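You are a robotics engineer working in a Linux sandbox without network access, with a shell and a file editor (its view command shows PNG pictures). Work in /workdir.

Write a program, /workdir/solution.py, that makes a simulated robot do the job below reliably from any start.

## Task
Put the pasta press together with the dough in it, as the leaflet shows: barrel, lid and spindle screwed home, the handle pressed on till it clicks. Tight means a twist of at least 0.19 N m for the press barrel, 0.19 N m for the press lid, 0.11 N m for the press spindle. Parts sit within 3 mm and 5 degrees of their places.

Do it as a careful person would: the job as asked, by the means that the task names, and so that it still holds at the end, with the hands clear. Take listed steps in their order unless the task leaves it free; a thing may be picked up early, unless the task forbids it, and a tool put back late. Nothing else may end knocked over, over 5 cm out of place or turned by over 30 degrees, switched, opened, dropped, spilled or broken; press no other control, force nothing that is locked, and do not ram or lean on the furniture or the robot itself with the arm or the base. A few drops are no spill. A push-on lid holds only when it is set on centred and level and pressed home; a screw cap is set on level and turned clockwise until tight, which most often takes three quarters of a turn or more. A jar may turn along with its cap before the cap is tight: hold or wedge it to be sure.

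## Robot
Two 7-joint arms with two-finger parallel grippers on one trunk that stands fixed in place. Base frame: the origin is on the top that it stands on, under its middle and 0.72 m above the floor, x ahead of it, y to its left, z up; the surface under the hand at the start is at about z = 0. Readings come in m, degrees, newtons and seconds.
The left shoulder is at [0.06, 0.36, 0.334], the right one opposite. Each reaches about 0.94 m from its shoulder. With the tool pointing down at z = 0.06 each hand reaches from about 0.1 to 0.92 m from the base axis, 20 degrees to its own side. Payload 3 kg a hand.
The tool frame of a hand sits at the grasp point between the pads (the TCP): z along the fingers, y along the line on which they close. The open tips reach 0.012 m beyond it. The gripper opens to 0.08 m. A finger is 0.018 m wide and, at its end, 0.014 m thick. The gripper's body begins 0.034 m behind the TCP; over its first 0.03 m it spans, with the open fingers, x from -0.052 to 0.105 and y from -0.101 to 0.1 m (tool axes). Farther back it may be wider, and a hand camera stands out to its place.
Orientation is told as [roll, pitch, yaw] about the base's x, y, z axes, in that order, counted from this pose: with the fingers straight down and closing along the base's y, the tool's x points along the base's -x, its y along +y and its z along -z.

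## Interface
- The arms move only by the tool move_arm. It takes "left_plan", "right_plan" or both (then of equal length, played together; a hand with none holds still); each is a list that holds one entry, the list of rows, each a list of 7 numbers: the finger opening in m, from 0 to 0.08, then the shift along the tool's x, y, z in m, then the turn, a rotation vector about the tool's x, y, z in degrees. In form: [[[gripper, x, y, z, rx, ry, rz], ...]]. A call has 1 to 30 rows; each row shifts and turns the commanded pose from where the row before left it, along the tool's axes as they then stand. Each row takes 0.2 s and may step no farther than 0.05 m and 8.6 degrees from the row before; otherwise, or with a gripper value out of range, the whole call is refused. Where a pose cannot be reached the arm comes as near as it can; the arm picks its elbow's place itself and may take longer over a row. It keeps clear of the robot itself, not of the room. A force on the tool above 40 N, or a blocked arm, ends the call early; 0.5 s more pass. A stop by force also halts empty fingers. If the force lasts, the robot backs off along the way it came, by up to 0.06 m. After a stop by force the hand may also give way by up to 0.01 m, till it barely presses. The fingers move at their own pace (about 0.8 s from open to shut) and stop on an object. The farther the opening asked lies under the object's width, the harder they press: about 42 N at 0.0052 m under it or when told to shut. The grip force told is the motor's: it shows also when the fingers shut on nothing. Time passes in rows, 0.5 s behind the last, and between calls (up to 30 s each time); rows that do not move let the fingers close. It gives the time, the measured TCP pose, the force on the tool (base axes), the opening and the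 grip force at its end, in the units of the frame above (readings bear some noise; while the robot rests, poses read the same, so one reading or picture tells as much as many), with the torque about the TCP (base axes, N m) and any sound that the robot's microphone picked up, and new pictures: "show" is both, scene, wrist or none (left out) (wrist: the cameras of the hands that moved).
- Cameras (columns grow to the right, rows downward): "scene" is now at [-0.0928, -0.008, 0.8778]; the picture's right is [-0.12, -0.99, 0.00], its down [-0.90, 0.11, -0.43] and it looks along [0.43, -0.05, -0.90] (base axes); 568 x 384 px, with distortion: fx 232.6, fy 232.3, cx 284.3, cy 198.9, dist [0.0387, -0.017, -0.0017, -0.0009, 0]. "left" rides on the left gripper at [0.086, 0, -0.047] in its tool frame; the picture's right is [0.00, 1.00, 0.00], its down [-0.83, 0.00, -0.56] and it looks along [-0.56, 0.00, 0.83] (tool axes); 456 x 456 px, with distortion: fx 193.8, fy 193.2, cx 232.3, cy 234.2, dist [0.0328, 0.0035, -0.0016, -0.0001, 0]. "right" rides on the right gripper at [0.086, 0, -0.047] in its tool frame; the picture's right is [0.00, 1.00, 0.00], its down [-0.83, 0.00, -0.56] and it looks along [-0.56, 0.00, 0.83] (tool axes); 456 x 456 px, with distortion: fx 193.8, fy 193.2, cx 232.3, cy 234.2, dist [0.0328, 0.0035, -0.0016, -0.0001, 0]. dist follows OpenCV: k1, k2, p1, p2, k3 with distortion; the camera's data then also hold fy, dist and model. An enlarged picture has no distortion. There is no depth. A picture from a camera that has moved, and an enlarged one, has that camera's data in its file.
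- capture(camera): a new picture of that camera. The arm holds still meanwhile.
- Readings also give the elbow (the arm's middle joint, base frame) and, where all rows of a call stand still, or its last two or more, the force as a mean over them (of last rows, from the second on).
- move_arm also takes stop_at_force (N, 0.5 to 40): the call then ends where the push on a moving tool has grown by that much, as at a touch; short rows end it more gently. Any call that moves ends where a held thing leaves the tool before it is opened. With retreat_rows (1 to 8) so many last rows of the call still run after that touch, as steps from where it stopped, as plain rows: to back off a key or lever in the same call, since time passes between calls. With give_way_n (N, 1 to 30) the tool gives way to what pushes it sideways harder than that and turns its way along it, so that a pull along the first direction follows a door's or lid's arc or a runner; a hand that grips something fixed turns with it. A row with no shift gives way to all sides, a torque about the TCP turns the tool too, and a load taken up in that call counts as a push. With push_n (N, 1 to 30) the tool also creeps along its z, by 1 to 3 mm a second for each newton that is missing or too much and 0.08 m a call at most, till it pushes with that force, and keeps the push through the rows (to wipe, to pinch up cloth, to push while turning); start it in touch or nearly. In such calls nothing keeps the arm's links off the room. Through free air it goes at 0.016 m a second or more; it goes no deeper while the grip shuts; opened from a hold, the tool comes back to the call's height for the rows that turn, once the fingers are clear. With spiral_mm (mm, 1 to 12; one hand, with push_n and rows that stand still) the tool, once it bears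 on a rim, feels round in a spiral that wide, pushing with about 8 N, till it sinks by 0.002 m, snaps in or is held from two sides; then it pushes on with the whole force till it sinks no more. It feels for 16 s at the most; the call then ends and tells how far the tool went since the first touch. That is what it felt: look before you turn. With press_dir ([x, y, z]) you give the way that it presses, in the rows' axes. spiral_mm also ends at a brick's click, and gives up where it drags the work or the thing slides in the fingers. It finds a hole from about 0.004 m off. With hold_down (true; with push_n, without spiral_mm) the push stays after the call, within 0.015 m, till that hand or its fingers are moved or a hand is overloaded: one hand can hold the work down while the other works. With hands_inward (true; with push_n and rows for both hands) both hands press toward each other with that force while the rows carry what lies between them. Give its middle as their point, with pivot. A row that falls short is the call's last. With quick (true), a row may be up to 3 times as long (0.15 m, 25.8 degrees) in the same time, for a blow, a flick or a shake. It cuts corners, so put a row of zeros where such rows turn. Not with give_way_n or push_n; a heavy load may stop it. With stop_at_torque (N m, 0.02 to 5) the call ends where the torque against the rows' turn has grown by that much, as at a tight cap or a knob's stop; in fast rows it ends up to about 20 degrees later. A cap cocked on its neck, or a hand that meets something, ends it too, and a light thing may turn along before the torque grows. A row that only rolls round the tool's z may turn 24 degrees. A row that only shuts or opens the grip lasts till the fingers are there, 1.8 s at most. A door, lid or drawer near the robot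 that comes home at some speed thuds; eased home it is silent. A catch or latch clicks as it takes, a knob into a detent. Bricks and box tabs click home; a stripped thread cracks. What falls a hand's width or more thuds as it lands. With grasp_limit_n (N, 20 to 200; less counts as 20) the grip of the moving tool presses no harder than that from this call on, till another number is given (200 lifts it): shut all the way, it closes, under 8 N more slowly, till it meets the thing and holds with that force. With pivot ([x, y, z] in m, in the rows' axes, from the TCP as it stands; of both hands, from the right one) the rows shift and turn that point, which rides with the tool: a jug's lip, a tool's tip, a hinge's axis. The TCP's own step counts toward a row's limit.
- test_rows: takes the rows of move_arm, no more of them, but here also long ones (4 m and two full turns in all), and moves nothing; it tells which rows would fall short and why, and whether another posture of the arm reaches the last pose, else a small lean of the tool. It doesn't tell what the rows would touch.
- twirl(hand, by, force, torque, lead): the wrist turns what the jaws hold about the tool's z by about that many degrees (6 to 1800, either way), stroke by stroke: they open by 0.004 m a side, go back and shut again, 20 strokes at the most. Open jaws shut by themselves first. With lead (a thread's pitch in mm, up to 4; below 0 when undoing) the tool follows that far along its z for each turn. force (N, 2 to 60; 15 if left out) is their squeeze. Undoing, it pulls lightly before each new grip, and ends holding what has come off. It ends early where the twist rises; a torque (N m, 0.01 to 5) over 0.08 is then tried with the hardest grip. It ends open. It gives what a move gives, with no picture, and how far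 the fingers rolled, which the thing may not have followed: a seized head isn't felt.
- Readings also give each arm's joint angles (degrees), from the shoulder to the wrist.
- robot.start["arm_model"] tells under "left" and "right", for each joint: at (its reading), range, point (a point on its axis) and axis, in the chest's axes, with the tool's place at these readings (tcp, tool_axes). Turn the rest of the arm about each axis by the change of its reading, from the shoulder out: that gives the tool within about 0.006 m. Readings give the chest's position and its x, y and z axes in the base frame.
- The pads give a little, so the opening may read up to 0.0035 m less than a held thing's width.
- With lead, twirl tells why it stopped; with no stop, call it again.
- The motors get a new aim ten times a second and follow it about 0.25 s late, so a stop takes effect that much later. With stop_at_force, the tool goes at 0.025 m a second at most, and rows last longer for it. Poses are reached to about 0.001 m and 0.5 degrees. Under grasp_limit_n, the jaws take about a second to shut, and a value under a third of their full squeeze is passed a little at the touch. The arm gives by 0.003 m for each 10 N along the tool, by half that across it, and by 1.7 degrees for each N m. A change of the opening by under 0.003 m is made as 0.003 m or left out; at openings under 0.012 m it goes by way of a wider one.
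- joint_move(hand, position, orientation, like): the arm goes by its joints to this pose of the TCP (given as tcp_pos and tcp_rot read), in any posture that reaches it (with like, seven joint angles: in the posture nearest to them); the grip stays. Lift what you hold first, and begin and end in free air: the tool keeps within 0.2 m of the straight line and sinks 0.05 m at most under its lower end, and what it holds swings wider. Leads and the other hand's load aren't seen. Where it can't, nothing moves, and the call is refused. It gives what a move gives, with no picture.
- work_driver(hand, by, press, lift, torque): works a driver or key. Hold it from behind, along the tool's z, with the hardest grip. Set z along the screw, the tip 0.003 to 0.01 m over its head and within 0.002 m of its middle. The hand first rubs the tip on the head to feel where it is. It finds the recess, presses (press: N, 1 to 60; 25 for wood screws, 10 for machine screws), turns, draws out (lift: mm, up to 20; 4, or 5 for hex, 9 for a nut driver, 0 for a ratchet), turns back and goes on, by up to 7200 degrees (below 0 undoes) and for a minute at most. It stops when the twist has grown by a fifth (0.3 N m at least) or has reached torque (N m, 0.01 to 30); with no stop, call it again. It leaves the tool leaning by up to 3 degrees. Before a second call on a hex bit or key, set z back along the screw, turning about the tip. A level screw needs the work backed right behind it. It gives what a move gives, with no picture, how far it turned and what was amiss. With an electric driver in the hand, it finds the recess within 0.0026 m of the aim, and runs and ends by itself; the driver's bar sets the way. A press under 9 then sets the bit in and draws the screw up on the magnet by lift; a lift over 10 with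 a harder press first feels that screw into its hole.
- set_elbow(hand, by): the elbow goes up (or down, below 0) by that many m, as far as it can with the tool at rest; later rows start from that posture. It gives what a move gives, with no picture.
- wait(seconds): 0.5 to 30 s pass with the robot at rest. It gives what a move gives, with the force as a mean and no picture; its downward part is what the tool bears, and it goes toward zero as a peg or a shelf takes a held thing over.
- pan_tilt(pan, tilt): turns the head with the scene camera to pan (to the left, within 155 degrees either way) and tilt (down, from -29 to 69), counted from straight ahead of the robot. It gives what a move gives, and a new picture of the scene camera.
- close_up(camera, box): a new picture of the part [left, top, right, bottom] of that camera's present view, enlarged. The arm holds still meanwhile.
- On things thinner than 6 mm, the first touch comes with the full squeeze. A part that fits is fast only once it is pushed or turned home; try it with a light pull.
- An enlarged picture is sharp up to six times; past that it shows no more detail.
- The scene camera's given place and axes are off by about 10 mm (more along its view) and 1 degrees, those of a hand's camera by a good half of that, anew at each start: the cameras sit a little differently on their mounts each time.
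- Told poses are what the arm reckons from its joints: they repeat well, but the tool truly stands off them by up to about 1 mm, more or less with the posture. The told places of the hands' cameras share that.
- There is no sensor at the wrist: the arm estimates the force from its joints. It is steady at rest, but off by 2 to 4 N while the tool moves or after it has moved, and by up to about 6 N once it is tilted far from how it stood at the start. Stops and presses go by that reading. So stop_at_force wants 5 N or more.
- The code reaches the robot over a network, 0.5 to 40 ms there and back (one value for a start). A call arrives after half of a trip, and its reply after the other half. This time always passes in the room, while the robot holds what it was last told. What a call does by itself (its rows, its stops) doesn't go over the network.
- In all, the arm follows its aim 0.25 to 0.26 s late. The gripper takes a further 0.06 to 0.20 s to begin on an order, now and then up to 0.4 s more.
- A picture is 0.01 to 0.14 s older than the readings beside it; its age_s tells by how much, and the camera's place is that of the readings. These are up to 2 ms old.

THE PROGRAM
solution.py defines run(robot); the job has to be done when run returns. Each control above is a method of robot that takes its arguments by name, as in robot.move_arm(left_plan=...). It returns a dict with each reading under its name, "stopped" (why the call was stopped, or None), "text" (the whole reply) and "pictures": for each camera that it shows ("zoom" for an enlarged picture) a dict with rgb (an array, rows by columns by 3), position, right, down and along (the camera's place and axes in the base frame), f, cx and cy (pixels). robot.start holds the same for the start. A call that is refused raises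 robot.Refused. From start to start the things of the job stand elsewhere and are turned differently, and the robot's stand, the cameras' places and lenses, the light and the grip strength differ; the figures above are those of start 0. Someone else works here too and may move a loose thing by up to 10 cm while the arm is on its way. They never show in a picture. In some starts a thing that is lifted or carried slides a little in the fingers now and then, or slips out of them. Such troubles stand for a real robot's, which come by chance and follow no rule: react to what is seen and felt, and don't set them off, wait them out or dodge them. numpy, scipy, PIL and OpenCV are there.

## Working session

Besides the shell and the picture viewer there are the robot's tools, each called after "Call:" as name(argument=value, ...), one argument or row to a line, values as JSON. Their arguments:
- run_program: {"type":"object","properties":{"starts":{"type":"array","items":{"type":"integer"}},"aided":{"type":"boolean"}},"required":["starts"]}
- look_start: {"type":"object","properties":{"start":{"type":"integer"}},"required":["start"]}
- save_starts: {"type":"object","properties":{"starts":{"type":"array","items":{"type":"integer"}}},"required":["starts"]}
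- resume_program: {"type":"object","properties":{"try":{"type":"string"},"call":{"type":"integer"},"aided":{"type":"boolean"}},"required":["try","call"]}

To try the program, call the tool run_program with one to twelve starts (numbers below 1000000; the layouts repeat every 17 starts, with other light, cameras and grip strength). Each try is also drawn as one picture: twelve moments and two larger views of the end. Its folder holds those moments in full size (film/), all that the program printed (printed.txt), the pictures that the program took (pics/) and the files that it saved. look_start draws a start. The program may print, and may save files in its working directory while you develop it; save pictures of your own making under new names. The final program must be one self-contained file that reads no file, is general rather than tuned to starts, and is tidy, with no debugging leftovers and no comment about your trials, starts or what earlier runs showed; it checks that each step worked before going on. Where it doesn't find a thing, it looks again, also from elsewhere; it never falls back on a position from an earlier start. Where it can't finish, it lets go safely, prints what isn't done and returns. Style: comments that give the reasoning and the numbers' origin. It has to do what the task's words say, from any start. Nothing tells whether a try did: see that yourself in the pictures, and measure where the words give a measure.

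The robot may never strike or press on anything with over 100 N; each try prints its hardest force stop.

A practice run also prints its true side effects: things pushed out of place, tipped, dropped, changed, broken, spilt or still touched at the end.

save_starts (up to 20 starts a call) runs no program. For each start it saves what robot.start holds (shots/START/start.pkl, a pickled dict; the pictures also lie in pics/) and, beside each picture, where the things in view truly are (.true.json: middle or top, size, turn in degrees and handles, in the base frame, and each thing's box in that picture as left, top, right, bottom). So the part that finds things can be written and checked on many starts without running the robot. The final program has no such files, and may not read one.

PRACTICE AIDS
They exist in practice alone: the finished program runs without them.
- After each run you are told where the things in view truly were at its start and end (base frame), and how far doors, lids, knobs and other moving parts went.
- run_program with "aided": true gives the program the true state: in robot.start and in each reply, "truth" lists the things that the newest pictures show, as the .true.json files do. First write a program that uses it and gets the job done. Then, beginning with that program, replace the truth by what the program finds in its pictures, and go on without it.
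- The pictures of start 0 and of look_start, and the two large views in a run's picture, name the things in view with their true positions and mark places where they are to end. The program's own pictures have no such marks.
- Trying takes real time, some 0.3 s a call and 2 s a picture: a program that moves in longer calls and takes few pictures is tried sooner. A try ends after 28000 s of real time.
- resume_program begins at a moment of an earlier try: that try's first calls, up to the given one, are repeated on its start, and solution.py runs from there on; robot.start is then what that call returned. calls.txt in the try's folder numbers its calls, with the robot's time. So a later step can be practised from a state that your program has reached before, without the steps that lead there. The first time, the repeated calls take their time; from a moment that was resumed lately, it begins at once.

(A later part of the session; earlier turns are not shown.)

```bash
cd /workdir/dev; cat src/74_finding.py src/76_holds.py src/80_scene.py
```

```text
# ------------------------------------------------------------ finding a part

CELL = 3 * MM  # of the view from above in which parts are looked for
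LOOSE = freedom_of([(X, 8 * MM), (Y, 8 * MM), (Z, 6 * MM)], [(X, 4), (Y, 4), (Z, 10)])
ON_TABLE = freedom_of([(X, 4 * MM), (Y, 4 * MM), (Z, 0.4 * MM)], [(X, 0.5), (Y, 0.5), (Z, 5)])


def likeness(view, part, at, others=()):
    """How far a part at this pose fills its outline with its own colours, less how far they
    spill over it."""
    corners = view.project(apply(at, grid(*part.shape.bounds.T)))
    low, high = np.clip([corners.min(0) - 8, corners.max(0) + 8], 0, view.size - 1)
    step = max(np.sqrt(np.prod(high - low) / 2500), 1)
    pixels = grid(*[np.arange(a, b + step, step) for a, b in zip(low, high)])
    pixels = pixels.reshape(-1, len(np.arange(low[1], high[1] + step, step)), 2)
    rays = view.rays(pixels.reshape(-1, 2))
    distance = np.linalg.norm(apply(at, part.shape.middle) - view.eye)
    behind = apply(inverse(at), view.eye + (distance + part.shape.reach) * rays)
    free = in_sight(view, view.eye + distance * rays, others).reshape(pixels.shape[:2])
    colour, *minor = sorted(part.coats, key=lambda c: c == "steel")
    covers = {c: shape.hides(behind, apply(inverse(at), view.eye)).reshape(free.shape) for c, shape in part.coats.items()}
    body = np.any(list(covers.values()), 0)
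    halo = ndimage.binary_dilation(body, iterations=4) & ~ndimage.binary_dilation(body, iterations=2) & free
    if (body & free).sum() < 0.25 * body.sum() + 5 or not halo.any():
        return 0.0
    painted = np.max([covers[c] * sampled(view.paint(c), pixels) for c in covers], 0)
    fills = [painted[cover & free].mean() for cover in covers.values() if (cover & free).any()]
    return float(min(fills) - 0.7 * sampled(view.paint(colour), pixels[halo]).mean())


def guesses(view, part, rest, yaws, centre, radius, floor):
    """Likely poses of a part in one way of resting: each colour's picture is laid onto the level
    of the solids that bear it, and compared with their plan view. Gives lists of like poses."""
    half = int(part.shape.reach / CELL) + 5
    cells = np.arange(-int(radius / CELL) - half, int(radius / CELL) + half + 1) * CELL
    ground = grid(centre[0] + cells, centre[1] + cells, [floor])
    scores = np.zeros((len(yaws), len(cells), len(cells)), np.float32)
    for colour, shape in part.coats.items():
        cloud = apply(rest, shape.cloud(CELL))
        level = ground + np.percentile(cloud[:, 2], 70) * Z
        above = np.where(in_sight(view, level), sampled(view.paint(colour), view.project(level)), 0.1)
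        above = above.reshape(scores.shape[1:]).astype(np.float32)
        for score, yaw in zip(scores, yaws):
            plan = np.zeros((2 * half + 1,) * 2, np.uint8)
            plan[tuple((cloud @ turn(Z, yaw).T / CELL + half + 0.5).astype(int).T[:2])] = 1
            plan = cv2.morphologyEx(plan, cv2.MORPH_CLOSE, np.ones((2, 2)), anchor=(0, 0))
            halo = cv2.dilate(plan, np.ones((9, 9))) - cv2.dilate(plan, np.ones((5, 5)))
            fill, spill = (cv2.filter2D(above, -1, k / k.sum()) for k in (plan, halo))
            # The root makes a little spill count, as at the ends of a rim that only looks like a rod.
            score += (fill - (colour != "steel") * 0.6 * np.sqrt(np.maximum(spill, 0))) / len(part.coats)
    best = np.pad(scores.max(0)[half:-half, half:-half], half)
    peaks = np.flatnonzero((best == ndimage.maximum_filter(best, 15)) & (best > 0.2))
    found = []
    for peak in peaks[np.argsort(-best.flat[peaks])][:6]:
        row, column = np.unravel_index(peak, best.shape)
        window = scores[:, max(row - 5, 0):row + 6, max(column - 5, 0):column + 6]
        poses = []
        for i in np.flatnonzero(window.max((1, 2)) > best.flat[peak] - 0.1):
            a, b = np.unravel_index(window[i].argmax(), window.shape[1:])
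            spot = ground[(max(row - 5, 0) + a) * len(cells) + max(column - 5, 0) + b]
            poses.append(pose(spot, turn(Z, yaws[i])) @ rest)
        found.append((best.flat[peak], poses))
    return found


def ribbing(view, at):
    """How much of the light's change along the spindle's shank has the thread's pitch of 4 mm."""
    along = np.arange(6, 64, 0.5) * MM
    toward = unit(apply(inverse(at), view.eye) * [1, 1, 0])
    lines = np.array([0.0055 * turn(Z, a) @ toward for a in range(-45, 46, 15)])[:, None] + along[:, None] * Z
    light = view.colours(view.project(apply(at, lines.reshape(-1, 3))))[:, 1].reshape(len(lines), -1)
    light -= ndimage.uniform_filter1d(light, 24)
    waves = np.exp(2j * np.pi * along[:, None] / (np.linspace(3.8, 4.2, 9) * MM))
    return float((np.abs(light @ waves) ** 2).sum(0).max() * 2 / len(along) / ((light ** 2).sum() + 9 * light.size))


def by_ridges(view, at, freedom, others):
    """The plain rod's fit can end a ridge short or long, which puts it 4 % off in distance. So the
    ridged shape is tried nearer and farther, with its head in the same place in the picture."""
    ray = apply(at, 0.076 * Z) - view.eye
    starts = pose(np.vstack([np.zeros(2), grid(np.linspace(-0.06, 0.06, 25), np.linspace(-MM, MM, 5))]) @ [ray, at[:3, 2]]) @ at
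    apart = []
    for start in starts[np.argsort(-outline_scores(view, RIDGED, starts, 0.4 * MM, others, 300))]:
        if len(apart) < 3 and all(np.linalg.norm((start - other)[:3, 3]) > 2 * MM for other in apart):
            apart.append(start)
    return max((refine([view], RIDGED, start, freedom, 0.8 * MM, others) for start in apart), key=lambda fit: fit[1])


def rolls(at):
    """The handle in the same place, with each of its four faces down in turn."""
    return at @ pose(HANDLE.shape.middle, turn(X, np.arange(0, 360, 90))) @ pose(-HANDLE.shape.middle)


def facing(at, way):
    """The handle in the same place, rolled so that its hole faces that way."""
    return max(rolls(at), key=lambda roll: -roll[:3, 2] @ way)


def hole_sign(view, at):
    """How plainly the face that would bear the handle's hole shows one."""
    if unit(view.eye - at[:3, 3]) @ -at[:3, 2] < 0.4:
        return 0.0
    aside = np.arange(-2, 2.1, 0.5) * MM
    return float(outline_scores(view, HOLE, at @ pose(grid(aside, aside, [0])), 0.4 * MM).max())


def worth(view, part, at, share, others):
    """How well a pose accounts for a picture; about 0.5 and more for the true one. Edges count by
    their length, less the fifth that chance bears out, so that a way of resting does not win
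    by having few of them to show."""
    middle = apply(at, part.shape.middle)
    usual = pose(middle, part.rests[0][0][:3, :3]) @ pose(-part.shape.middle)
    length, usual = ((0.4 + 0.6 * part.shape.edges(apply(inverse(p), view.eye), 2 * MM)[2]).sum() for p in (at, usual))
    value = ((share - 0.2) * min(length / usual, 1.2) + likeness(view, part, at, others)) / 2
    if part is SPINDLE and view.pixel_size(middle) < 1.2 * MM and at[2, 2] < 0.7:
        value += 0.5 * min(ribbing(view, at), 0.4) - 0.1
    lowest = apply(at, part.cloud)[:, 2].min()
    return value - 15 * max(-lowest - 3 * MM, 0)  # nothing sinks into the table


def matched(views, part, poses, radius, others=(), freedom=LOOSE, keep=2):
    """The best fit that starts from one of the poses, as (worth, pose). Each is tried up to
    radius aside, along the first two rows of freedom."""
    view = views[-1]
    slack = max(radius / 7, view.pixel_size(apply(poses[0], part.shape.middle)))
    aside = np.arange(-int(radius / slack), int(radius / slack) + 1) * slack
    aside = pose(np.vstack([np.zeros(2), grid(aside, aside)]) @ unit(freedom[:2, :3]))
    tried = [(outline_scores(view, part.shape, aside @ at, slack, others), at) for at in poses]
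    tried.sort(key=lambda t: -t[0].max())
    fits = [refine(views, part.shape, aside[s.argmax()] @ at, freedom, 3 * slack, others) for s, at in tried[:keep]]
    value, at = max(((worth(view, part, at, share, others), at) for at, share in fits), key=lambda f: f[0])
    if part is SPINDLE and value > 0.12 and view.pixel_size(at[:3, 3]) < 0.35 * MM:
        at, share = by_ridges(view, at, freedom, others)
        value = max(value, share - 0.1)
    return value, at


def search(views, part, centre, radius, others=(), floor=0.0):
    """Every likely place of a part round a spot, as (worth, pose), the best first."""
    likely = [g for rest, yaws in part.rests for g in guesses(views[-1], part, rest, yaws, centre, radius, floor)]
    likely = [poses for score, poses in likely if score > max(s for s, _ in likely) - 0.3]
    return sorted((matched(views, part, poses, 0.01, others) for poses in likely), key=lambda f: -f[0])


def grounded(views, part, fit, others=()):
    """One picture tells a thing's distance poorly. Where it all but rests on the table, it is
    fitted again as doing so, unless the picture speaks against that."""
    value, at = fit
    middle, eye = apply(at, part.shape.middle), views[-1].eye
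    rest = max((rest for rest, _ in part.rests), key=lambda rest: rest[2, :3] @ at[2, :3] if part is HANDLE
               else -abs(np.arccos(rest[2, 2]) - np.arccos(np.clip(at[2, 2], -1, 1))))
    # The part's own direction that points up at rest; a round part may have rolled.
    up = rest[2, :3] if part is HANDLE else np.r_[np.hypot(*rest[2, :2]) * unit(at[2, :2]), rest[2, 2]]
    height = apply(rest, part.shape.middle)[2]
    # How the handle has rolled shows only on its small block, so that is not trusted.
    slant = abs(90 - angle_between(at[:3, 0], Z)) if part is HANDLE else angle_between(up, at[2, :3])
    if slant > 6 or abs(middle[2] - height) > 0.03 * np.linalg.norm(eye - middle):
        return fit
    spot = middle + (eye - middle) * (height - middle[2]) / (eye - middle)[2]
    level = pose(spot, aligning(at[:3, :3] @ up, Z) @ at[:3, :3]) @ pose(-part.shape.middle)
    again = matched(views, part, [level], 2 * MM, others, ON_TABLE)
    return again if again[0] > value - 0.06 else fit
# ------------------------------------------------- ways to hold each part

class Hold(NamedTuple):
    grasp: np.ndarray  # the tool's pose in the part's frame
    width: float
    cost: float = 0.0  # set against the merit of the postures that it allows


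class Held(NamedTuple):
    part: Part
    hold: Hold


def across(width, *rows):
    """Holds across a round part, from rows of (height on its axis, tilt from its top, how far the
    TCP stays short of the axis, cost), in mm and degrees. A tilted hold comes in two: with the
    camera toward the part's foot, where it sees best what that meets, and away from it."""
    return [Hold(pose(height * MM * Z, turn(Y, sign * tilt) @ TOOL_DOWN) @ pose(-short * MM * Z), width * MM,
                 cost + 0.4 * (sign > 0))
            for height, tilt, short, cost in rows for sign in ((-1, 1) if tilt % 180 else (-1,))]


def along_handle(width, x, tilts, cost):
    """Holds across the handle at x mm from its middle, from all four sides."""
    return [Hold(pose((x * MM, 0, 0.0095), turn(X, roll) @ turn(Y, tilt) @ TOOL_DOWN) @ pose(-0.0045 * Z),
                 (width[roll % 180 // 90]) * MM, cost + abs(tilt) / 100)
            for roll in (0, 90, 180, 270) for tilt in tilts]


# The pads span -5 to 12 mm along the tool and the palm begins at -34: the heights keep the tips
# off the table and the part off the palm.
HOLDS = {
    DIE: across(37.9, (17.5, 0, 0, 0), (12, 25, 4, 0.2), (11, 45, 6, 0.4), (11, 65, 5, 0.5), (8, 90, 3, 0.5)),
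    BARREL: across(46.8, (82, 0, 0, 0), (79, 35, 2, 0.1), (78, 45, 2, 0.05), (75, 55, 3, 0), (71, 65, 4, 0.1),
                   (62, 78, 4, 0.3), (45, 90, 3, 0.6)) + across(54, (10, 180, 0, 0.3), (7, 135, 3, 0.5)),
    DOUGH: across(34.8, (46, 0, 0, 0), (42, 25, 3, 0.1), (38, 45, 3, 0.1), (37, 60, 3, 0.3), (34, 75, 3, 0.4),
                  (25, 90, 3, 0.4)),
    PISTON: across(15.8, (26, 0, 0, 0), (24, 25, 4.5, 0.3), (23.5, 45, 7, 0.5), (21, 90, 0, 0.5))
    + across(38.2, (14.5, 0, 0, 0.3), (10, 25, 6, 0.4), (9, 45, 8, 0.4), (6, 90, 4, 0.5), (3, 135, 6, 0.5), (0, 180, 0, 0.3)),
    LID: across(55.4, (16, 0, 0, 0), (12, 25, 4, 0.3), (11, 45, 6, 0.5), (9, 90, 3, 0.5), (7, 135, 6, 0.5), (5, 180, 0, 0.3))
    + across(26, (32, 0, 0, 0.4)),
    SPINDLE: across(25.7, (78, 0, 0, 0), (75.5, 40, 5, 0.1), (75.5, 52, 4.5, 0), (75.5, 65, 4, 0.05), (75.5, 78, 4, 0.1))
    + across(12, (35, 90, 5.5, 0.5), (25, 125, 8, 0.6)),
    HANDLE: along_handle((21.8, 18.8), 0, (0, -20, 20), 0) + along_handle((17.4, 17.4), 55, (0, 35), 0.5)
    + along_handle((17.4, 17.4), -55, (0, -35), 0.5),
}
# For tight places. The last of the spindle's pinches the faces of its collar, with the tips 1.2 mm over the shank.
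SPARE_HOLDS = {
    BARREL: across(46.8, (82, 20, 1, 0.4), (84, 62, 4, 0.4), (84, 80, 4, 0.5), (50, 80, 2, 0.5), (30, 80, 2, 0.6),
                   (30, 105, 3, 0.8)) + across(54, (7, 80, 4, 0.7), (7, 110, 4, 0.8), (8, 158, 2, 0.6)),
    DOUGH: across(34.8, (40, 60, 3, 0.3), (38, 82, 3, 0.4), (28, 82, 3, 0.4)),
    SPINDLE: across(25.7, (76, 90, 4, 0.2), (76, 110, 4, 0.5))
    + across(12, (55, 65, 6.5, 0.5), (55, 90, 5.5, 0.4), (35, 70, 6.5, 0.6), (12, 90, 5.5, 0.8), (12, 120, 7.5, 0.8))
    + [Hold(pose(0.076 * Z, turn(Y, 90) @ turn(Z, half) @ TOOL_DOWN) @ pose(-0.0192 * Z), 0.0119, 1.0) for half in (90, 270)],
    HANDLE: along_handle((17.4, 17.4), 38, (0, 20), 0.5) + along_handle((17.4, 17.4), -38, (0, -20), 0.5),
}
STAND_OFF, HOVER, LIFT = 0.07, 0.025, 0.04  # before a grasp, over a seat, after a grasp or letting go
CLEARANCE = 0.016  # the jaws open this much wider than what they take or let go


def ends(part, at):
    """The die and the dough are the same either way up."""
    return [at, at @ pose(2 * part.shape.middle, turn(X, 180))][:1 + (part in (DIE, DOUGH))]


def alike(part, at, step=15):
    """The poses that are the same as this one, as far as holding the part goes. For a round
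    part that lies, these have y level or nearly so: the jaws close along it."""
    if part is HANDLE:
        return [at, at @ pose(rotation=turn(Z, 180))]
    found = []
    for end in ends(part, at):
        axis = end[:3, 2]
        if abs(axis[2]) > 0.9:
            sides = turn(Z, np.arange(0, 360, step)) @ Y
        else:
            sides = turn(axis, np.add.outer((0, 180), 0.8 * np.arange(-45, 46, step)).ravel()) @ np.cross(Z, axis)
        for x in unit(np.cross(sides, axis)):
            found.append(pose(end[:3, 3], np.array([x, np.cross(axis, x), axis]).T))
    return found


def lowest_finger(tool, opening):
    """The height of the fingers' lowest point; the tips' corners stand out of their balls."""
    tips = grid((-0.009, 0.009), np.array([-1, 1]) * (opening / 2 + 0.014), [TIP])
    balls = np.vstack([hand_balls(opening)[len(PALM_BALLS):], np.c_[tips, np.zeros(4)]])
    return (apply(tool, balls[:, :3])[..., 2] - balls[:, 3]).min(-1)


def off_table(tools, opening):
    """Raised until the tips clear the table by more than the 1 mm that a tool may stand off its told place."""
    return shifted(tools, np.maximum(1.5 * MM - lowest_finger(tools, opening), 0)[..., None] * Z)


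def backed(tool, by):
    return tool @ pose(-by * Z)


class Seat(NamedTuple):
    """Where a part is put, upright, on the axis of its base (the stand, the holder or a spot
    on the table). Heights are those of the part's foot."""
    mouth: float  # where it begins to enter
    rest: float  # where it rests when let go
    home: float  # where it ends, screwed or pressed
    guide: Optional[Part] = None  # what it is aimed by
    inside: float = 0.0  # how deep it has to be in a bore that the fingers cannot enter
    lead: float = 0.0  # mm a turn
    twist: float = 0.0  # N m that count as tight
    doubt: float = 0.003  # how far off a picture may tell its height there

    @property
    def turns(self):
        return (self.rest - self.home) / (self.lead * MM)


# In the leaflet's order.
SEATS = {
    DIE: Seat(0.110, 0.1021, 0.1021, SOCKET, inside=0.002),
    BARREL: Seat(0.118, 0.106, 0.100, LAID_DIE, lead=2, twist=0.19),
    DOUGH: Seat(0.195, 0.118, 0.118, BARREL, inside=0.015, doubt=0.006),
    PISTON: Seat(0.195, 0.168, 0.168, BARREL, inside=0.008),
    LID: Seat(0.195, 0.189, 0.183, BARREL, lead=2, twist=0.19),
    SPINDLE: Seat(0.217, 0.210, 0.194, LID, lead=4, twist=0.11, doubt=0.007),
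    HANDLE: Seat(0.2878, 0.277, 0.276, SQUARE),
}
OWNER = {SOCKET: STAND, LAID_DIE: STAND, SQUARE: SPINDLE}  # guides that are only a piece of a thing
IN_HOLDER = Seat(0.036, 0.005, 0.005, HOLDER, inside=0.02)
ON_SPOT = Seat(0.0, 0.0, 0.0)


def release_height(seat, hold):
    """How low the part's foot is brought before it is let go, or None where the hold does not allow it."""
    if not seat.inside:
        return seat.rest
    depth = min(lowest_finger(hold.grasp, hold.width) - 1.5 * MM, seat.mouth - seat.rest, 0.032)
    return seat.mouth - depth if depth >= seat.inside else None


def steep(sight):
    """Does a camera look down on a rim enough (20 degrees) to tell its distance?"""
    return unit(sight)[2] > 0.34


def lookout(part, hold, seat):
    """The nearest pose, from that over the seat, at which the hand's camera sees the seat's guide
    past the fingers and the part. A hand that lies low has to nod for that."""
    over = shifted(hold.grasp, (seat.mouth + HOVER) * Z)
    top = seat.guide.shape.bounds[1, 2]
    rim = seat.guide.cloud[seat.guide.cloud[:, 2] > top - 0.013] + (seat.mouth - top) * Z
    rim = np.vstack([rim, rim * [1.4, 1.4, 1]])  # an outline shows only against what is round it
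    hand, nod, tried = hand_shape(hold.width), np.sign(-over[2, 0]), []
    tries = grid((0, 20, 40), (0, 0.035, 0.06), (0.03, 0.06, 0, -0.03), (0, 0.03, 0.06))
    for pitch, aside, back, up in tries[np.argsort(tries[:, 0] / 500 + np.linalg.norm(tries[:, 1:] - [0, 0.03, 0], axis=1))]:
        tool = shifted(over @ pose((0, aside, -back), turn(Y, nod * pitch)), up * Z)
        if apply(tool @ inverse(hold.grasp), part.cloud)[:, 2].min() < seat.mouth + HOVER - 2 * MM:
            continue
        points = apply(inverse(tool), rim)
        seen = ((unit(points - CAMERA) @ CAMERA_AXIS > 0.68) & ~hand.hides(points, CAMERA)
                & ~part.shape.hides(apply(hold.grasp, points), apply(hold.grasp, CAMERA)))
        tried.append((seen.mean() * (1 if steep(apply(tool, CAMERA) - seat.mouth * Z) else 0.3), tool))
        if tried[-1][0] > 0.85:
            break
    return inverse(over) @ max(tried, key=lambda t: t[0])[1]


def serves(part, hold):
    """Can the part go into the press in this hold? The spindle has to be turned and the handle
    pressed without letting go, so these are held from straight above."""
    tilt, aside = angle_between(hold.grasp[:3, 2], -Z), np.hypot(*hold.grasp[:2, 3])
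    if part is SPINDLE:
        return tilt < 3 and aside < 2 * MM
    if part is HANDLE:
        return tilt < 25 and aside < 8 * MM
    return tilt < 85 and release_height(SEATS[part], hold) is not None
# ------------------------------------------------------ what is known of the table

class Scene:
    """Where the things were last seen, and the relief of everything else."""

    MAP_CELL, MAP_CORNER, MAP_SIZE = 5 * MM, np.array([-0.2, -1.1]), (220, 440)

    def __init__(self):
        self.loose = {}  # the stand, the holder and the parts that are not in the press: their poses
        self.fitted = {}  # the parts in the press: the heights of their feet
        self.hole = None  # which way the hole in the handle faces, once that has been looked at
        self.reliefs = {}  # by vantage
        self.cells = self.MAP_CORNER + (grid(*map(np.arange, self.MAP_SIZE)) + 0.5) * self.MAP_CELL
        self.seen = np.zeros(len(self.cells), bool)
        self.rough = np.zeros((0, 3))

    def on_axis(self, height):
        return shifted(self.loose[STAND], height * Z)

    def things(self, *but):
        press = {part: self.on_axis(height) for part, height in self.fitted.items() if STAND in self.loose}
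        return [(part, at) for part, at in {**self.loose, **press}.items() if part not in but]

    def shapes(self, *but):
        return [(part.shape, at) for part, at in self.things(*but)]

    def points(self, *but):
        return np.vstack([self.rough] + [apply(at, part.cloud) for part, at in self.things(*but)])

    def crowded(self, part, at, things):
        """Would the part reach well into one of the things?"""
        body = apply(at, part.cloud[::7])
        return any(thing.shape.holds(apply(inverse(place), body)).mean() > 0.12
                   or np.linalg.norm(apply(place, thing.shape.middle) - apply(at, part.shape.middle)) < 0.01
                   for thing, place in things)

    def add_relief(self, vantage, views, robot):
        """Keep what stands out over the table's noise (7 mm), but not the robot (balls) and the
        known things: those have exact shapes, and some will move."""
        points = relief(views)
        points = points[(points[:, 2] > 7 * MM) & (np.abs(points[:, 1] - vantage[1]) < 0.34)]
        points = points[ball_gaps(points[:, None], np.zeros(1), robot[:, :3], robot[:, 3]) > 0.03]
        self.reliefs[vantage] = points
        self.seen |= in_sight(views[-1], np.c_[self.cells, np.zeros(len(self.cells))])
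        known = np.vstack([[[-1, 0, 0]]] + [apply(at, part.cloud) for part, at in self.things()])
        solid, plan = cKDTree(known), cKDTree(known[:, :2])
        heights = np.zeros(self.MAP_SIZE)
        for key, points in self.reliefs.items():
            # Highlights on metal seem to lie at any depth, so all over a thing's plan view goes, too.
            points = points[(solid.query(points, distance_upper_bound=0.03)[0] > 0.02)
                            & (plan.query(points[:, :2], distance_upper_bound=0.03)[0] > 0.008)]
            self.reliefs[key] = points
            cells = ((points[:, :2] - self.MAP_CORNER) / self.MAP_CELL).astype(int)
            inside = ((cells >= 0) & (cells < self.MAP_SIZE)).all(1)
            np.maximum.at(heights, tuple(cells[inside].T), points[inside, 2])
        # The arm's shadow moves between the pictures and shows as low thin lines, and a chance match
        # as a speck. So a low thing has to be 2 cm broad, and a higher one cover six cells.
        heights = ndimage.grey_closing(heights, 3)
        patches = ndimage.label(heights > 0.018, np.ones((3, 3)))[0]
        real = (patches > 0) & (np.bincount(patches.ravel())[patches] >= 6)
        heights = np.where(real, heights, ndimage.grey_opening(heights, 4)) - 3 * MM
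        # Ahead of the robot, ground that no picture has shown counts as built up.
        heights.flat[~self.seen & (self.cells[:, 0] > 0.45)] = CEILING
        tops, feet = heights.ravel(), ndimage.minimum_filter(heights, 3).ravel()
        self.rough = np.vstack([np.c_[self.cells, tops - down][tops - down > np.maximum(feet - MM, 0)]
                                for down in np.arange(0, CEILING, 8 * MM)])

    def spots(self, part, count=5):
        """Bare places for setting the part down: near the stand, apart from each other."""
        spots = grid(np.arange(0.15, 0.56, 0.02), np.arange(-0.7, 0.71, 0.02), [0])
        room = cKDTree(self.points(part)[:, :2]).query(spots[:, :2])[0] - part.shape.bounds[1, 0]
        for shoulder in SHOULDER.values():
            room[np.linalg.norm(spots[:, :2] - shoulder[:2], axis=1) < 0.2] = 0
        merit = 4 * np.minimum(room, 0.06) - np.linalg.norm(spots - self.loose[STAND][:3, 3], axis=1)
        found = []
        for i in np.argsort(-merit):
            if room[i] > 0.022 and len(found) < count and all(np.linalg.norm(spots[i] - s) > 0.09 for s in found):
                found.append(spots[i])
        return [pose(spot) for spot in found]
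```

```bash
cd /workdir/dev; cat src/82_moving.py src/84_looking.py
```

```text
# --------------------------------------------------------- moving the two arms

# The idle arm waits folded, with its hand high and out to its own side.
PARKED = np.array([-50.0, -35, 0, 130, 0, 75, -45])
NO_LOAD = np.zeros((0, 4))


def load_balls(held):
    if not held:
        return NO_LOAD
    points = apply(inverse(held.hold.grasp), held.part.shape.cloud(0.012))
    return np.c_[points, np.full(len(points), 0.006)]


class Move(NamedTuple):
    merit: float
    choice: int  # which of the strokes offered
    stroke: np.ndarray
    joints: np.ndarray


class Mover:
    """Plans for one arm at a time, with the other one parked."""

    def __init__(self, link, scene):
        self.scene = scene
        self.arms = [Arm(link, side) for side in SHOULDER]
        self.active, self.posture = None, None  # the arm that set out last, and where to
        self.floor = CEILING  # until the table has been surveyed, the arms keep above all that may be on it
        # After a failure, chance is added to the merits so that something else is tried.
        self.restless, self.chance = 0.0, np.random.default_rng(0)
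        self.shunned = {arm: [] for arm in self.arms}
        self.mishaps = []  # tool poses at which a grasp went wrong

    @property
    def carrier(self):
        return next((arm for arm in self.arms if arm.held), None)

    def partner(self, arm):
        return self.arms[arm is self.arms[0]]

    def space(self, arm, but=(), beside=None, load=NO_LOAD):
        """The arm's room beside the other arm's balls, by default those of its parked posture."""
        beside = robot_balls(self.partner(arm).side, PARKED) if beside is None else beside
        return Space(arm.side, self.scene.points(*but), beside + [0, 0, 0, SELF_MARGIN], load, self.floor,
                     self.shunned[arm])

    def moves(self, space, strokes, opening, costs=0.0, **options):
        """The strokes that the arm can make, the best first."""
        strokes = np.array(strokes)
        if not len(strokes):
            return []
        arm = self.arms[space.side == "right"]
        merits, joints = space.rate(strokes, opening, arm.joints, **options)
        merits = merits - costs - self.restless * self.chance.random(len(strokes))
        merits[lowest_finger(strokes.reshape(-1, 4, 4), opening).reshape(len(strokes), -1).min(1) < -1.2 * MM] = -np.inf
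        return [Move(merits[i], i, strokes[i], joints[i]) for i in np.argsort(-merits) if np.isfinite(merits[i])]

    def either(self, moves_of):
        """The arm with the better moves, and those; the one that is out already saves time."""
        options = [(arm, moves_of(arm)) for arm in self.arms]
        return max(options, key=lambda o: o[1][0].merit + 0.7 * (o[0] is self.active) if o[1] else -np.inf)

    def reach(self, arm, joints):
        """Take the arm to a posture by a way that is clear; False where there is none."""
        partner = self.partner(arm)
        beside = np.vstack([robot_balls(partner.side, partner.joints), placed(partner.tool, load_balls(partner.held))])
        way = self.space(arm, beside=beside, load=load_balls(arm.held)).path(arm.joints, joints, arm.opening)
        return bool(way) and arm.swing(way)

    def park(self, arm):
        if gap(arm.tool, tool_poses(arm.side, PARKED)[0])[0] > 0.02 and not self.reach(arm, PARKED):
            raise Trouble(f"the {arm.side} arm has no way to its side")

    def begin(self, arm, moves, alone=True):
        """Bring the hand to the start of the first of the moves to which there is a way."""
        if alone:
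            self.park(self.partner(arm))
        self.active = arm
        for move in moves[:4]:
            self.posture = move.joints
            if self.reach(arm, move.joints):
                arm.settle(move.stroke[0], 1.5 * MM)
                return move
            self.shun()
        raise Trouble(f"the {arm.side} arm finds no way")

    def shun(self):
        if self.posture is not None:
            self.shunned[self.active].append(self.posture)
        self.posture = None
# -------------------------------------------------------------------- looking

# From 0.48 m up a hand camera sees 0.65 m of the table's depth past its fingers. The first four
# vantages cover what the arms reach; the others see behind things and farther out.
VANTAGE_HEIGHT = 0.48
VANTAGES = [(0.32, 0.2), (0.32, -0.2), (0.32, 0.6), (0.32, -0.6)]
MORE_VANTAGES = [(0.5, 0.0), (0.2, 0.0), (0.5, 0.4), (0.5, -0.4), (0.2, 0.75), (0.2, -0.75)]
STEREO = 0.055 * np.array([X, Y, -X, -Y, 0 * X])
# Worths: a thing in plain view has 0.55 to 0.8, a chance likeness under 0.45, mostly far under.
SURE, LIKELY, FAINT = 0.55, 0.36, 0.25
HOLE_SHOWS = 0.48  # the handle's hole has about 0.7, a plain face up to 0.3
ON_AXIS = freedom_of([(X, 3 * MM), (Y, 3 * MM), (Z, 0.7 * MM)], [(Z, 8)])


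def corners(part, at):
    return apply(at, part.cloud[::5])


class Looker:
    def __init__(self, mover):
        self.mover, self.scene = mover, mover.scene
        self.eyes = {arm: Eye(arm) for arm in mover.arms}
        self.misled = []  # (part, spot) where a close look did not find what was expected

    def calibrate(self, arm):
        """With the hand above all that may be on the table; where the fingers do not stand out
        against what lies below them, again from a little aside."""
        start = shifted(arm.tool, max(CEILING + 0.07 - arm.tool[2, 3], 0) * Z)
        for aside in 0.06 * np.array([0 * X, -X, X, Y, -Y]):
            arm.settle(shifted(start, aside), 5 * MM)
            if self.eyes[arm].calibrate():
                return
        raise Trouble(f"the {arm.side} camera cannot make out its fingers")

    def survey(self, wanted, near=None):
        """Look down on the table until the wanted things are found: from all usual vantages, or,
        given a spot, from the nearest first. After troubles, the vantages are varied."""
        vantages = VANTAGES + MORE_VANTAGES
        if near is not None:
            vantages.sort(key=lambda v: np.hypot(*(v - near[:2])) + 0.25 * (v in MORE_VANTAGES))
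        worths, vary = {}, min(self.mover.restless / 8, 0.07)
        for part in wanted:
            self.scene.loose.pop(part, None)
        for count, vantage in enumerate(vantages, 1):
            self.look_down(vantage, self.mover.chance.uniform(-vary, vary, 2), wanted, worths)
            enough = SURE if count < len(VANTAGES) else LIKELY + 0.05
            if (near is not None or count >= len(VANTAGES)) and all(
                    worths.get(p, 0) > enough for p in wanted if p is not BOARD):
                break

    def look_down(self, vantage, aside, wanted, worths):
        mover, scene = self.mover, self.scene
        arm = mover.arms[vantage[1] < 0]
        eye = self.eyes[arm]
        yaws = np.array([0, 20, -20, 180, 45, -45, 90, -90])
        # Leaning the hand back by 20 degrees puts the clear part of the picture straight down.
        tools = pose([*(vantage + aside), VANTAGE_HEIGHT], turn(Z, yaws) @ TOOL_DOWN @ turn(Y, 20)) @ pose(-eye.mount[:3, 3])
        moves = mover.moves(mover.space(arm), [pose(STEREO) @ tool for tool in tools], WIDE,
                            0.5 * np.abs(np.sin(np.radians(yaws))))
        if not moves:
            return
        stroke, views = mover.begin(arm, moves).stroke, []
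        if arm.asked < WIDE and not arm.held:
            arm.jaws(WIDE)
        for tool in stroke:
            arm.settle(tool, 5 * MM, 0.025)
            views.append(eye.snap())
        if eye.cast is None:
            eye.cast = colour_cast(views[-1])
            for view in views:
                view.cast = eye.cast
        for part in wanted:
            self.pick_out(eye, views, part, vantage, worths)
        robot = np.vstack([robot_balls(a.side, a.joints) for a in mover.arms] + [FIXED_BALLS])
        scene.add_relief(vantage, views, robot)

    def pick_out(self, eye, views, part, vantage, worths):
        """Try a part's likely places in enlarged pictures, and note the best."""
        scene = self.scene
        if worths.get(part, 0) > 0.68:
            return
        others = scene.shapes(part)
        fits = search(views, part, vantage, 0.36, others)
        if STAND in scene.loose and part in SEATS and np.hypot(*(scene.loose[STAND][:2, 3] - vantage)) < 0.4:
            for floor in {0.1, *(h + p.shape.bounds[1, 2] for p, h in scene.fitted.items() if p in (BARREL, LID))}:
                fits += search(views, part, scene.loose[STAND][:2, 3], 0.07 if floor == 0.1 else 0.02, others, floor)
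        tried = []
        for value, at in sorted(fits, key=lambda f: -f[0]):
            spot = apply(at, part.shape.middle)
            if value < FAINT or len(tried) == 6 or worths.get(part, 0) > value + 0.25:
                break
            if any(np.linalg.norm(spot - s) < 0.025 for s in tried) or scene.crowded(part, at, scene.things(part)):
                continue
            tried.append(spot)
            value, at = self.study(eye, part, at, views)
            value -= 0.12 * sum(p is part and np.linalg.norm(spot - s) < 0.015 for p, s in self.misled)
            if value > worths.get(part, LIKELY):
                worths[part], scene.loose[part] = value, at

    def study(self, eye, part, at, wide=()):
        """A close-up of a loose thing that is known roughly; every way of resting is tried anew."""
        view, others = eye.close_up(corners(part, at), 0.02), self.scene.shapes(part)
        floor = max(apply(at, part.cloud)[:, 2].min() - 0.005, 0)
        value, at = matched([view], part, [at], 0.012, others)
        fit = max([(value + 0.01, at)] + search([view], part, apply(at, part.shape.middle), 0.015, others, floor),
                  key=lambda f: f[0])
        value, at = grounded([*wide, view], part, fit, others)
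        if part in (STAND, HOLDER, BOARD):  # these stand level, and it is the place of their tops that counts
            at = pose(apply(at, part.shape.bounds[1] * Z) * [1, 1, 0], aligning(at[:3, 2], Z) @ at[:3, :3])
        return value, at

    def locate(self, arm, part, again=False):
        """Where a loose thing is, seen from near by."""
        eye, at, others = self.eyes[arm], self.scene.loose[part], self.scene.shapes(part)
        if again:
            view = eye.close_up(corners(part, at), 0.008)
            value, at = grounded([view], part, matched([view], part, [at], 0.004, others), others)
        else:
            value, at = self.study(eye, part, at)
        if value < FAINT:
            spot = apply(self.scene.loose[part], part.shape.middle)
            self.misled.append((part, spot))
            raise Lost(part, spot, f"the {part.name} is not where it was")
        if part is HANDLE:
            at = facing(at, self.scene.hole)
        self.scene.loose[part] = at
        return at

    def in_hand(self, arm):
        """Measure how the part sits in the fingers. Between the pads it can only slide and swivel."""
        part, hold = arm.held
        tool = arm.tool
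        at, (x, y, z) = tool @ inverse(hold.grasp), tool[:3, :3].T
        view = self.eyes[arm].close_up(corners(part, at), 0.012)
        view.own = view.own[:1]
        freedom = freedom_of([(x, 2 * MM), (z, 2 * MM), (y, 0.3 * MM)], [(y, 3), (x, 0.7), (z, 0.7)])
        model = squeezed(round(arm.opening, 4)) if part is DOUGH else part
        value, found = matched([view], model, [at], 0.003, self.scene.shapes(), freedom)
        if value < SURE:
            swivels = [tool @ pose(rotation=turn(Y, a)) @ inverse(hold.grasp) for a in range(-60, 61, 6)]
            wider = matched([view], model, swivels, 0.012, self.scene.shapes(), freedom, 4)
            value, found = max((value, found), (wider[0] - 0.05, wider[1]), key=lambda f: f[0])
        # The grip tells that it is there, so a faint fit will do, and any that bears out what was known.
        if value < FAINT / 2 and (gap(at, found)[0] > 3 * MM or gap(at, found)[1] > 4):
            raise Trouble(f"cannot make out the {part.name} in the hand")
        arm.held = Held(part, hold._replace(grasp=inverse(found) @ tool))

    def aim(self, arm, seat, base, again):
        """The base's pose as this arm's camera sees it; that takes out the arm's own error, too.
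        Looking again from nearer, the guide may be hidden or edge-on; then it stays as it is."""
        scene, guide, eye = self.scene, seat.guide, self.eyes[arm]
        owner = OWNER.get(guide, guide)
        lift = pose(scene.fitted.get(owner, 0) * Z)
        at, others = pose(base[:3, 3] * [1, 1, 0], base[:3, :3]) @ lift, scene.shapes(owner, DIE)
        whole = eye.view(eye.lens)
        edges = apply(at, guide.shape.edges(apply(inverse(at), whole.eye), 2 * MM)[0])
        if again and (in_sight(whole, edges, others).mean() < 0.45 or not steep(whole.eye - base[:3, 3] - seat.mouth * Z)):
            return base
        view = eye.close_up(edges, 0.01 if again else 0.016)
        starts = [at @ pose(rotation=turn(Z, a)) for a in (range(0, 90, 6) if guide is SQUARE else [0])]
        fit = matched([view], guide, starts, 0.005, others, ON_AXIS, 4)
        if fit[0] < SURE and not again:  # screwing can walk the stand by a centimetre
            aside = pose(0.009 * turn(Z, np.arange(0, 360, 60)) @ X)
            fit = max([fit] + [matched([view], guide, a @ starts, 0.006, others, ON_AXIS) for a in aside], key=lambda f: f[0])
        if fit[0] > (LIKELY if again else FAINT):
            return fit[1] @ inverse(lift)
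        if again:
            return base
        raise Lost(HOLDER if guide is HOLDER else STAND, base[:3, 3], f"the {guide.name} is not where it was")

    def overlook(self, tools):
        """Bring a hand to the best of the poses, by preference the one that is out already."""
        mover = self.mover
        arm, moves = mover.either(lambda arm: mover.moves(mover.space(arm), np.array(tools)[:, None], WIDE))
        mover.begin(arm, moves)
        return arm

    def in_press(self, part, arm=None):
        """Look at the part on the press's axis, from where the arm is if one is named. Gives the
        part's pose, or None unless it sits there straight."""
        scene, seat = self.scene, SEATS[part]
        if not arm:
            top = scene.on_axis(max(seat.rest + part.shape.bounds[1, 2], seat.mouth))
            # The dough lies deep in the barrel, so the camera has to be nearly over it.
            lean = TOOL_DOWN @ turn(Y, 22 * (part is DOUGH))
            tools = backed(top @ pose(rotation=turn(Z, np.arange(0, 360, 30)) @ lean), 0.07)
            arm = self.mover.active
            if not any(distance < 0.04 and angle < 18 for distance, angle in (gap(t, arm.tool) for t in tools)):
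                arm = self.overlook(tools)
        starts = [scene.on_axis(height) for height in {seat.rest, seat.home}]
        view = self.eyes[arm].close_up(corners(part, starts[0]), 0.012)
        if part is HANDLE:
            starts = [starts[0] @ pose(rotation=turn(Z, a)) for a in range(0, 180, 5)]
        freedom = freedom_of([(X, 2 * MM), (Y, 2 * MM), (Z, 3 * MM)], [(X, 2), (Y, 2), (Z, 5)])
        value, at = matched([view], part, starts, 0.004, scene.shapes(part), freedom)
        astray = np.hypot(*(at[:2, 3] - scene.loose[STAND][:2, 3]))
        sits = (value > FAINT and astray < 4 * MM and angle_between(at[:3, 2], Z) < 5
                and seat.home - seat.doubt < at[2, 3] < seat.rest + seat.doubt)
        return at if sits else None

    def find_hole(self):
        """The handle's outline does not tell on which of its four faces it lies. It is looked at
        from both sides; where no face shows the hole, that is underneath."""
        scene = self.scene
        at, signs = scene.loose[HANDLE], [(HOLE_SHOWS, -Z)]
        for side in (1, -1):
            spot, toward = apply(at, HANDLE.shape.middle), side * unit(np.cross(Z, at[:3, 0]))
            headings = np.degrees(np.arctan2(toward[1], toward[0])) + np.array([0, 20, -20])
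            # Between the open fingers, the camera sees a thing 0.12 m ahead and as far below.
            tools = [pose(spot, turn(Z, heading)) @ pose((-0.12, 0, 0.12) * np.array(far), TOOL_DOWN @ turn(Y, lean))
                     @ pose(-self.eyes[self.mover.active].mount[:3, 3])
                     for heading in headings for far in (1, 1.6) for lean in (0, -20)]
            with contextlib.suppress(Trouble):
                view = self.eyes[self.overlook(tools)].close_up(corners(HANDLE, at), 0.01)
                at = matched([view], HANDLE, rolls(at), 0.006, scene.shapes(HANDLE), keep=4)[1]
                signs += [(hole_sign(view, roll), -roll[:3, 2]) for roll in rolls(at)]
        scene.hole = max(signs, key=lambda sign: sign[0])[1]
        scene.loose[HANDLE] = facing(scene.loose[HANDLE], scene.hole)
```

```bash
cd /workdir/dev; cat src/86_routes.py
```

```text
# ------------------------------------------ choosing how a part gets to the press

DETOUR = 2.0  # the merit that it costs to let go of a part on the way
MEETINGS = grid((0.3, 0.42), (-0.2, 0, 0.2), (0.2, 0.34))  # places where both hands can reach in sideways


class Route(NamedTuple):
    """The next thing that an arm does with a part, with the merit of all that has to follow."""
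    merit: float = -np.inf
    arm: Optional[Arm] = None
    hold: Optional[Hold] = None
    moves: tuple = ()
    seat: Optional[Seat] = None  # in putting: the seat, and the pose of what bears it
    base: Optional[np.ndarray] = None
    taker: Optional["Route"] = None  # in handing over: what the other arm does


def best(routes):
    return max(routes, key=lambda route: route.merit, default=Route())


def jaw_room(hold):
    return min(hold.width + CLEARANCE, WIDE)


class Router:
    """Weighs the ways of one part, for the table as it now is. Where no hold does for both taking
    it and fitting it, it is stood upright on the way and taken again, or passed to the other hand."""

    def __init__(self, mover, part):
        self.mover, self.scene, self.part = mover, mover.scene, part
        self.spaces = {arm: mover.space(arm, (part,)) for arm in mover.arms}
        self.fittings = {}
        # A spindle that lies always has to be stood up on the way.
        self.lying_spindle = part is SPINDLE and part in self.scene.loose and self.scene.loose[part][2, 2] < 0.7
        self.footprint = cKDTree(np.vstack([self.scene.rough[:, :2], [[-1, 0]]]))

    def take(self, arm, hold, at, tight):
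        """In a tight place the hand is turned in finer steps, and may come from straight above."""
        tools = np.array(alike(self.part, at, 7.5 if tight else 15)) @ hold.grasp
        leeway = max(2.5 * MM, hold.width / 10 * tight)  # a thick part stays between the pads when the hand is raised
        tools = tools[(tools[:, 2, 2] < -0.15) & (lowest_finger(tools, jaw_room(hold)) > -leeway)]
        tools = off_table(tools, jaw_room(hold))
        starts = backed(tools, STAND_OFF)
        if tight:
            tools, starts = np.vstack([tools, tools]), np.vstack([starts, shifted(tools, 0.055 * Z)])
        strokes = np.stack([starts, (starts + 2 * tools) / 3, tools, shifted(tools, LIFT * Z)], 1)
        moves = self.mover.moves(self.spaces[arm], strokes, jaw_room(hold),
                                 hold.cost + np.abs(tools[:, 2, 1]) + self.risks(tools))
        return Route(moves[0].merit, arm, hold, moves) if moves else Route()

    def risks(self, tools):
        """The relief can miss a thin rail, so the palm had better not be low over anything at all;
        nor is a grasp tried again the way in which it went wrong."""
        palm = apply(tools, PALM_BALLS[::3, :3])
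        over = self.footprint.query(palm[..., :2], distance_upper_bound=0.015)[0] < np.inf
        risks = 0.7 * (over & (palm[..., 2] < 0.1)).any(1)
        for bad in self.mover.mishaps:
            like = np.abs(tools[:, :3, 1] @ bad[:3, 1]) * (tools[:, :3, 2] @ bad[:3, 2])
            risks += 2 * like ** 6 * (np.linalg.norm(tools[:, :3, 3] - bad[:3, 3], axis=1) < 0.03)
        return risks

    def put(self, arm, hold, seat, base, attitude=np.eye(4)):
        """Each stroke passes the pose for looking at the seat, the one over it, the one in it and the retreat."""
        height = release_height(seat, hold)
        if height is None or (attitude @ hold.grasp)[2, 2] > 0.05:
            return Route()
        tools = base @ pose(rotation=turn(Z, np.arange(0, 360, 15))) @ attitude @ hold.grasp
        over, down = shifted(tools, (seat.mouth + HOVER) * Z), shifted(tools, height * Z)
        look = over @ lookout(self.part, hold, seat) if seat.guide else backed(over, 0.03)
        # The fingers come within 2 mm of a bore's rim by design, so that is no obstacle.
        space = self.mover.space(arm, (self.part, seat.guide)) if seat.inside else self.spaces[arm]
        moves = self.mover.moves(space, np.stack([look, over, down, backed(down, LIFT)], 1), jaw_room(hold),
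                                 spin=(-50, 50) if seat.guide is SQUARE or seat.guide is LID else (0, 0),
                                 least=-MM if OWNER.get(seat.guide) is STAND else MM)
        return Route(moves[0].merit, arm, hold, moves, seat, base) if moves else Route()

    def fit(self, arm, hold):
        key = arm, hold.grasp.tobytes()
        if key not in self.fittings:
            self.fittings[key] = (self.put(arm, hold, SEATS[self.part], self.scene.loose[STAND])
                                  if serves(self.part, hold) else Route())
        return self.fittings[key]

    def fetch(self, at, onward, tight=False):
        """The best grasp of the part at a pose, given the merit of going on from each hold."""
        holds = HOLDS[self.part] + SPARE_HOLDS.get(self.part, []) * tight
        routes = [self.take(arm, hold, at, tight) for hold in holds for arm in self.mover.arms
                  if onward != self.fit or self.fit(arm, hold).moves]
        found = Route()
        for route in sorted(routes, key=lambda route: -route.merit)[:10]:
            if route.merit - 0.2 > found.merit:  # going on costs at least that
                found = best([found, route._replace(merit=route.merit + onward(route.arm, route.hold).merit)])
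        return found

    def spots(self):
        return self.scene.spots(self.part)

    def stations(self):
        """Where the part can stand and then go straight to the press: (merit, seat, base)."""
        if self.part is SPINDLE:
            places = [(IN_HOLDER, self.scene.loose[HOLDER])] if HOLDER in self.scene.loose else []
        else:
            places = [(ON_SPOT, spot) for spot in self.spots]
        return [(self.fetch(shifted(base, seat.rest * Z), self.fit).merit, seat, base) for seat, base in places]

    def stand_up(self, arm, hold):
        found = Route()
        for merit, seat, base in sorted(self.stations, key=lambda s: -s[0]):
            if merit - DETOUR - 0.25 > found.merit:
                route = self.put(arm, hold, seat, base)
                found = best([found, route._replace(merit=route.merit + merit - DETOUR)])
        return found

    def lay_down(self, arm, hold):
        """Out of the hand onto a bare place, where a better hold may be had."""
        attitudes = [rest @ pose(rotation=turn(Z, half)) for rest, _ in self.part.rests[:3] for half in (0, 180)]
        attitude = min(attitudes, key=lambda a: (a @ hold.grasp)[2, 2])  # the hand most nearly from above
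        route = best(self.put(arm, hold, ON_SPOT, spot, attitude) for spot in self.spots)
        if not route.moves:
            return route
        at = route.moves[0].stroke[2] @ inverse(hold.grasp)
        onward = best(self.fetch(at, way) for way in (self.fit, self.stand_up))
        return route._replace(merit=route.merit + max(onward.merit, -5 * DETOUR) - DETOUR)

    def hand_over(self, arm, hold):
        """Of the holds in which the other hand gets on, the best that leaves room between the hands."""
        taker, giver, offers = self.mover.partner(arm), hand_balls(jaw_room(hold)), []
        giver = np.vstack([placed(backed(hold.grasp, by), giver) for by in (0, 0.02)])
        for take in HOLDS[self.part]:
            if angle_between(take.grasp[:3, 2], -Z) > 50:
                continue
            hand, grasps = hand_balls(jaw_room(take)), np.array(alike(self.part, np.eye(4), 30)) @ take.grasp
            rooms = np.min([ball_gaps(apply(backed(grasps, by), hand[:, :3]), hand[:, 3], giver[:, :3], giver[:, 3])
                            for by in (0, 0.02)], 0)
            if rooms.max() > 3 * MM:
                onward = self.fit(taker, take).merit
                onward = onward if np.isfinite(onward) else self.stand_up(taker, take).merit
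                offers += [(onward - take.cost - shortfall(room, 0.015), take, grasp)
                           for room, grasp in zip(rooms, grasps) if room > max(rooms.max() - 2 * MM, 3 * MM)]
        offers = sorted((offer for offer in offers if np.isfinite(offer[0])), key=lambda offer: -offer[0])
        return best(self.meet(arm, hold, take, grasp, merit - 1.5 * DETOUR) for merit, take, grasp in offers[:2])

    def meet(self, arm, hold, take, grasp, merit):
        """A pose of the part in the air at which each hand comes from its own side."""
        mover, taker = self.mover, self.mover.partner(arm)
        crosswise = aligning(unit(hold.grasp[:3, 2] - grasp[:3, 2]), -np.sign(SHOULDER[arm.side][1]) * Y)
        frames = pose(MEETINGS[:, None], turn(Y, np.arange(0, 360, 30)) @ crosswise).reshape(-1, 4, 4)
        frames = frames @ pose(-self.part.shape.middle)
        giving = np.stack([frames @ hold.grasp, backed(frames @ hold.grasp, 0.06)], 1)
        taking = np.stack([backed(frames @ grasp, STAND_OFF), frames @ grasp], 1)
        apart = {move.choice: move.merit for move in mover.moves(self.spaces[taker], taking, jaw_room(take))}
        gives = [move for move in mover.moves(self.spaces[arm], giving, jaw_room(hold)) if move.choice in apart]
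        for give in sorted(gives, key=lambda move: -move.merit - apart[move.choice])[:6]:
            space = mover.space(taker, (self.part,), link_balls(arm.side, give.joints))
            for move in mover.moves(space, taking[[give.choice]], jaw_room(take)):
                return Route(merit + give.merit + move.merit, arm, hold, [give], taker=Route(0, taker, take, [move]))
        return Route()

    def choose(self, weigh):
        """The ways on, from the plainest; a longer one is weighed only where it may be better."""
        route = Route()
        for onward, enough in ((self.fit, 1.75), (self.stand_up, 4), (self.lay_down, 4.5), (self.hand_over, 0)):
            route = best([route, weigh(onward)])
            if route.merit > -enough * DETOUR:
                break
        return route

    def direct(self, at):
        """How to take the part from where it lies."""
        route = self.choose(lambda onward: self.fetch(at, onward))
        if route.merit > -DETOUR * (1 + self.lying_spindle):
            return route
        return best([route, self.choose(lambda onward: self.fetch(at, onward, True))])

    def slides(self, at):
        """The ways along which the part can slide over the table, the shortest first, each as its
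        shifts in steps of 1 cm. What could roll is only slid lengthwise."""
        body, points = apply(at, self.part.cloud[::3]), self.scene.points(self.part)
        walls = cKDTree(points[points[:, 2] > body[:, 2].min() + 2 * MM, :2])
        feet = FIXED_BALLS[FIXED_BALLS[:, 2] < 0.06]

        def room(shift):
            plan = (body + shift)[:, :2]
            return min(walls.query(plan)[0].min(), ball_gaps(plan, np.zeros(len(plan)), feet[:, :2], feet[:, 3]))

        rolls = self.part is not HANDLE and abs(at[2, 2]) < 0.9
        steps = np.outer((1, -1), at[:3, 2] * [1, 1, 0]) if rolls else grid((0, 1, -1), (0, 1, -1), [0])[1:]
        ways, reached, least = [np.zeros((1, 3))], {(0, 0, 0)}, min(room(0) - 2 * MM, 8 * MM)
        for way in ways:
            for shift in way[-1] + 0.01 * steps[np.argsort(np.linalg.norm(steps, axis=1), kind="stable")]:
                key = tuple(np.round(shift / MM))
                if key not in reached and len(way) < 24 and body[:, 0].min() + shift[0] > min(body[:, 0].min() - 0.01, 0.05):
                    reached.add(key)
                    ways += [np.vstack([way, shift])] * int(room(shift) > least)
        return ways[1:]

    def drag(self, at):
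        """Closed fingertips, pressed on the part's top, draw it to where there is room for a grasp."""
        body, mover, found, goals = apply(at, self.part.cloud), self.mover, Route(), [np.zeros(3)]
        leans = [np.eye(3), *(turn(turn(Z, way) @ X, lean) for lean in (20, 40) for way in range(0, 360, 45))]
        tools = pose(rotation=(np.array(leans)[:, None] @ turn(Z, np.arange(0, 360, 20)) @ TOOL_DOWN).reshape(-1, 3, 3))
        # A leaning hand touches with the lowest edge or corner of its tips.
        corners = apply(tools, grid((-0.009, 0.009), (-0.014, 0.014), [TIP]))
        low = corners[..., 2:] < corners[..., 2:].min(1, keepdims=True) + 2 * MM
        tools = shifted(tools, -(corners * low).sum(1) / low.sum(1))
        spots = apply(at, self.part.shape.middle + np.outer((0, 0.055, -0.055) if self.part is HANDLE else 0, X))
        spots[:, 2] = [body[np.linalg.norm((body - spot)[:, :2], axis=1) < 0.012, 2].max() for spot in spots]
        tools = np.vstack([shifted(tools, spot) for spot in spots])
        tools = tools[self.spaces[mover.arms[0]].hand_room(tools, 0, False) > 2 * MM]
        grasps = np.vstack([np.array(alike(self.part, at, 30)) @ hold.grasp for hold in HOLDS[self.part]])
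        grasps = grasps[grasps[:, 2, 2] < -0.85]
        for way in self.slides(at):
            if len(goals) > 6 or np.linalg.norm(way[-1] - np.array(goals), axis=1).min() < 0.035:
                continue
            if self.spaces[mover.arms[0]].hand_room(shifted(grasps, way[-1]), WIDE, False).max() < 0.012:
                continue
            goals.append(way[-1])
            shifts = np.vstack([STAND_OFF * Z, way[:-1:3], way[-1], way[-1] + LIFT * Z])
            strokes = pose(shifts) @ tools[:, None]
            arm, moves = mover.either(lambda arm: mover.moves(self.spaces[arm], strokes, 0, 2 + 2 * tools[:, 2, 2] + self.risks(tools)))
            if moves and moves[0].merit - 2 * DETOUR - 1 > found.merit:
                merit = moves[0].merit - 2 * DETOUR + self.direct(shifted(at, way[-1])).merit
                found = best([found, Route(merit, arm, None, moves)])
        return found

    def first(self):
        """What to do with the part where it lies; a route without a hold is a drag."""
        at = self.scene.loose[self.part]
        route = self.direct(at)
        return route if route.merit > -DETOUR * (3.5 + self.lying_spindle) else best([route, self.drag(at)])

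    def next(self, arm, fresh):
        """Where to go with the part in hand. Unless its hold is fresh, the plainest way has failed."""
        hold = arm.held.hold
        failed = None if fresh else self.fit if self.fit(arm, hold).moves else self.stand_up
        return self.choose(lambda onward: Route() if onward == failed else onward(arm, hold))
```

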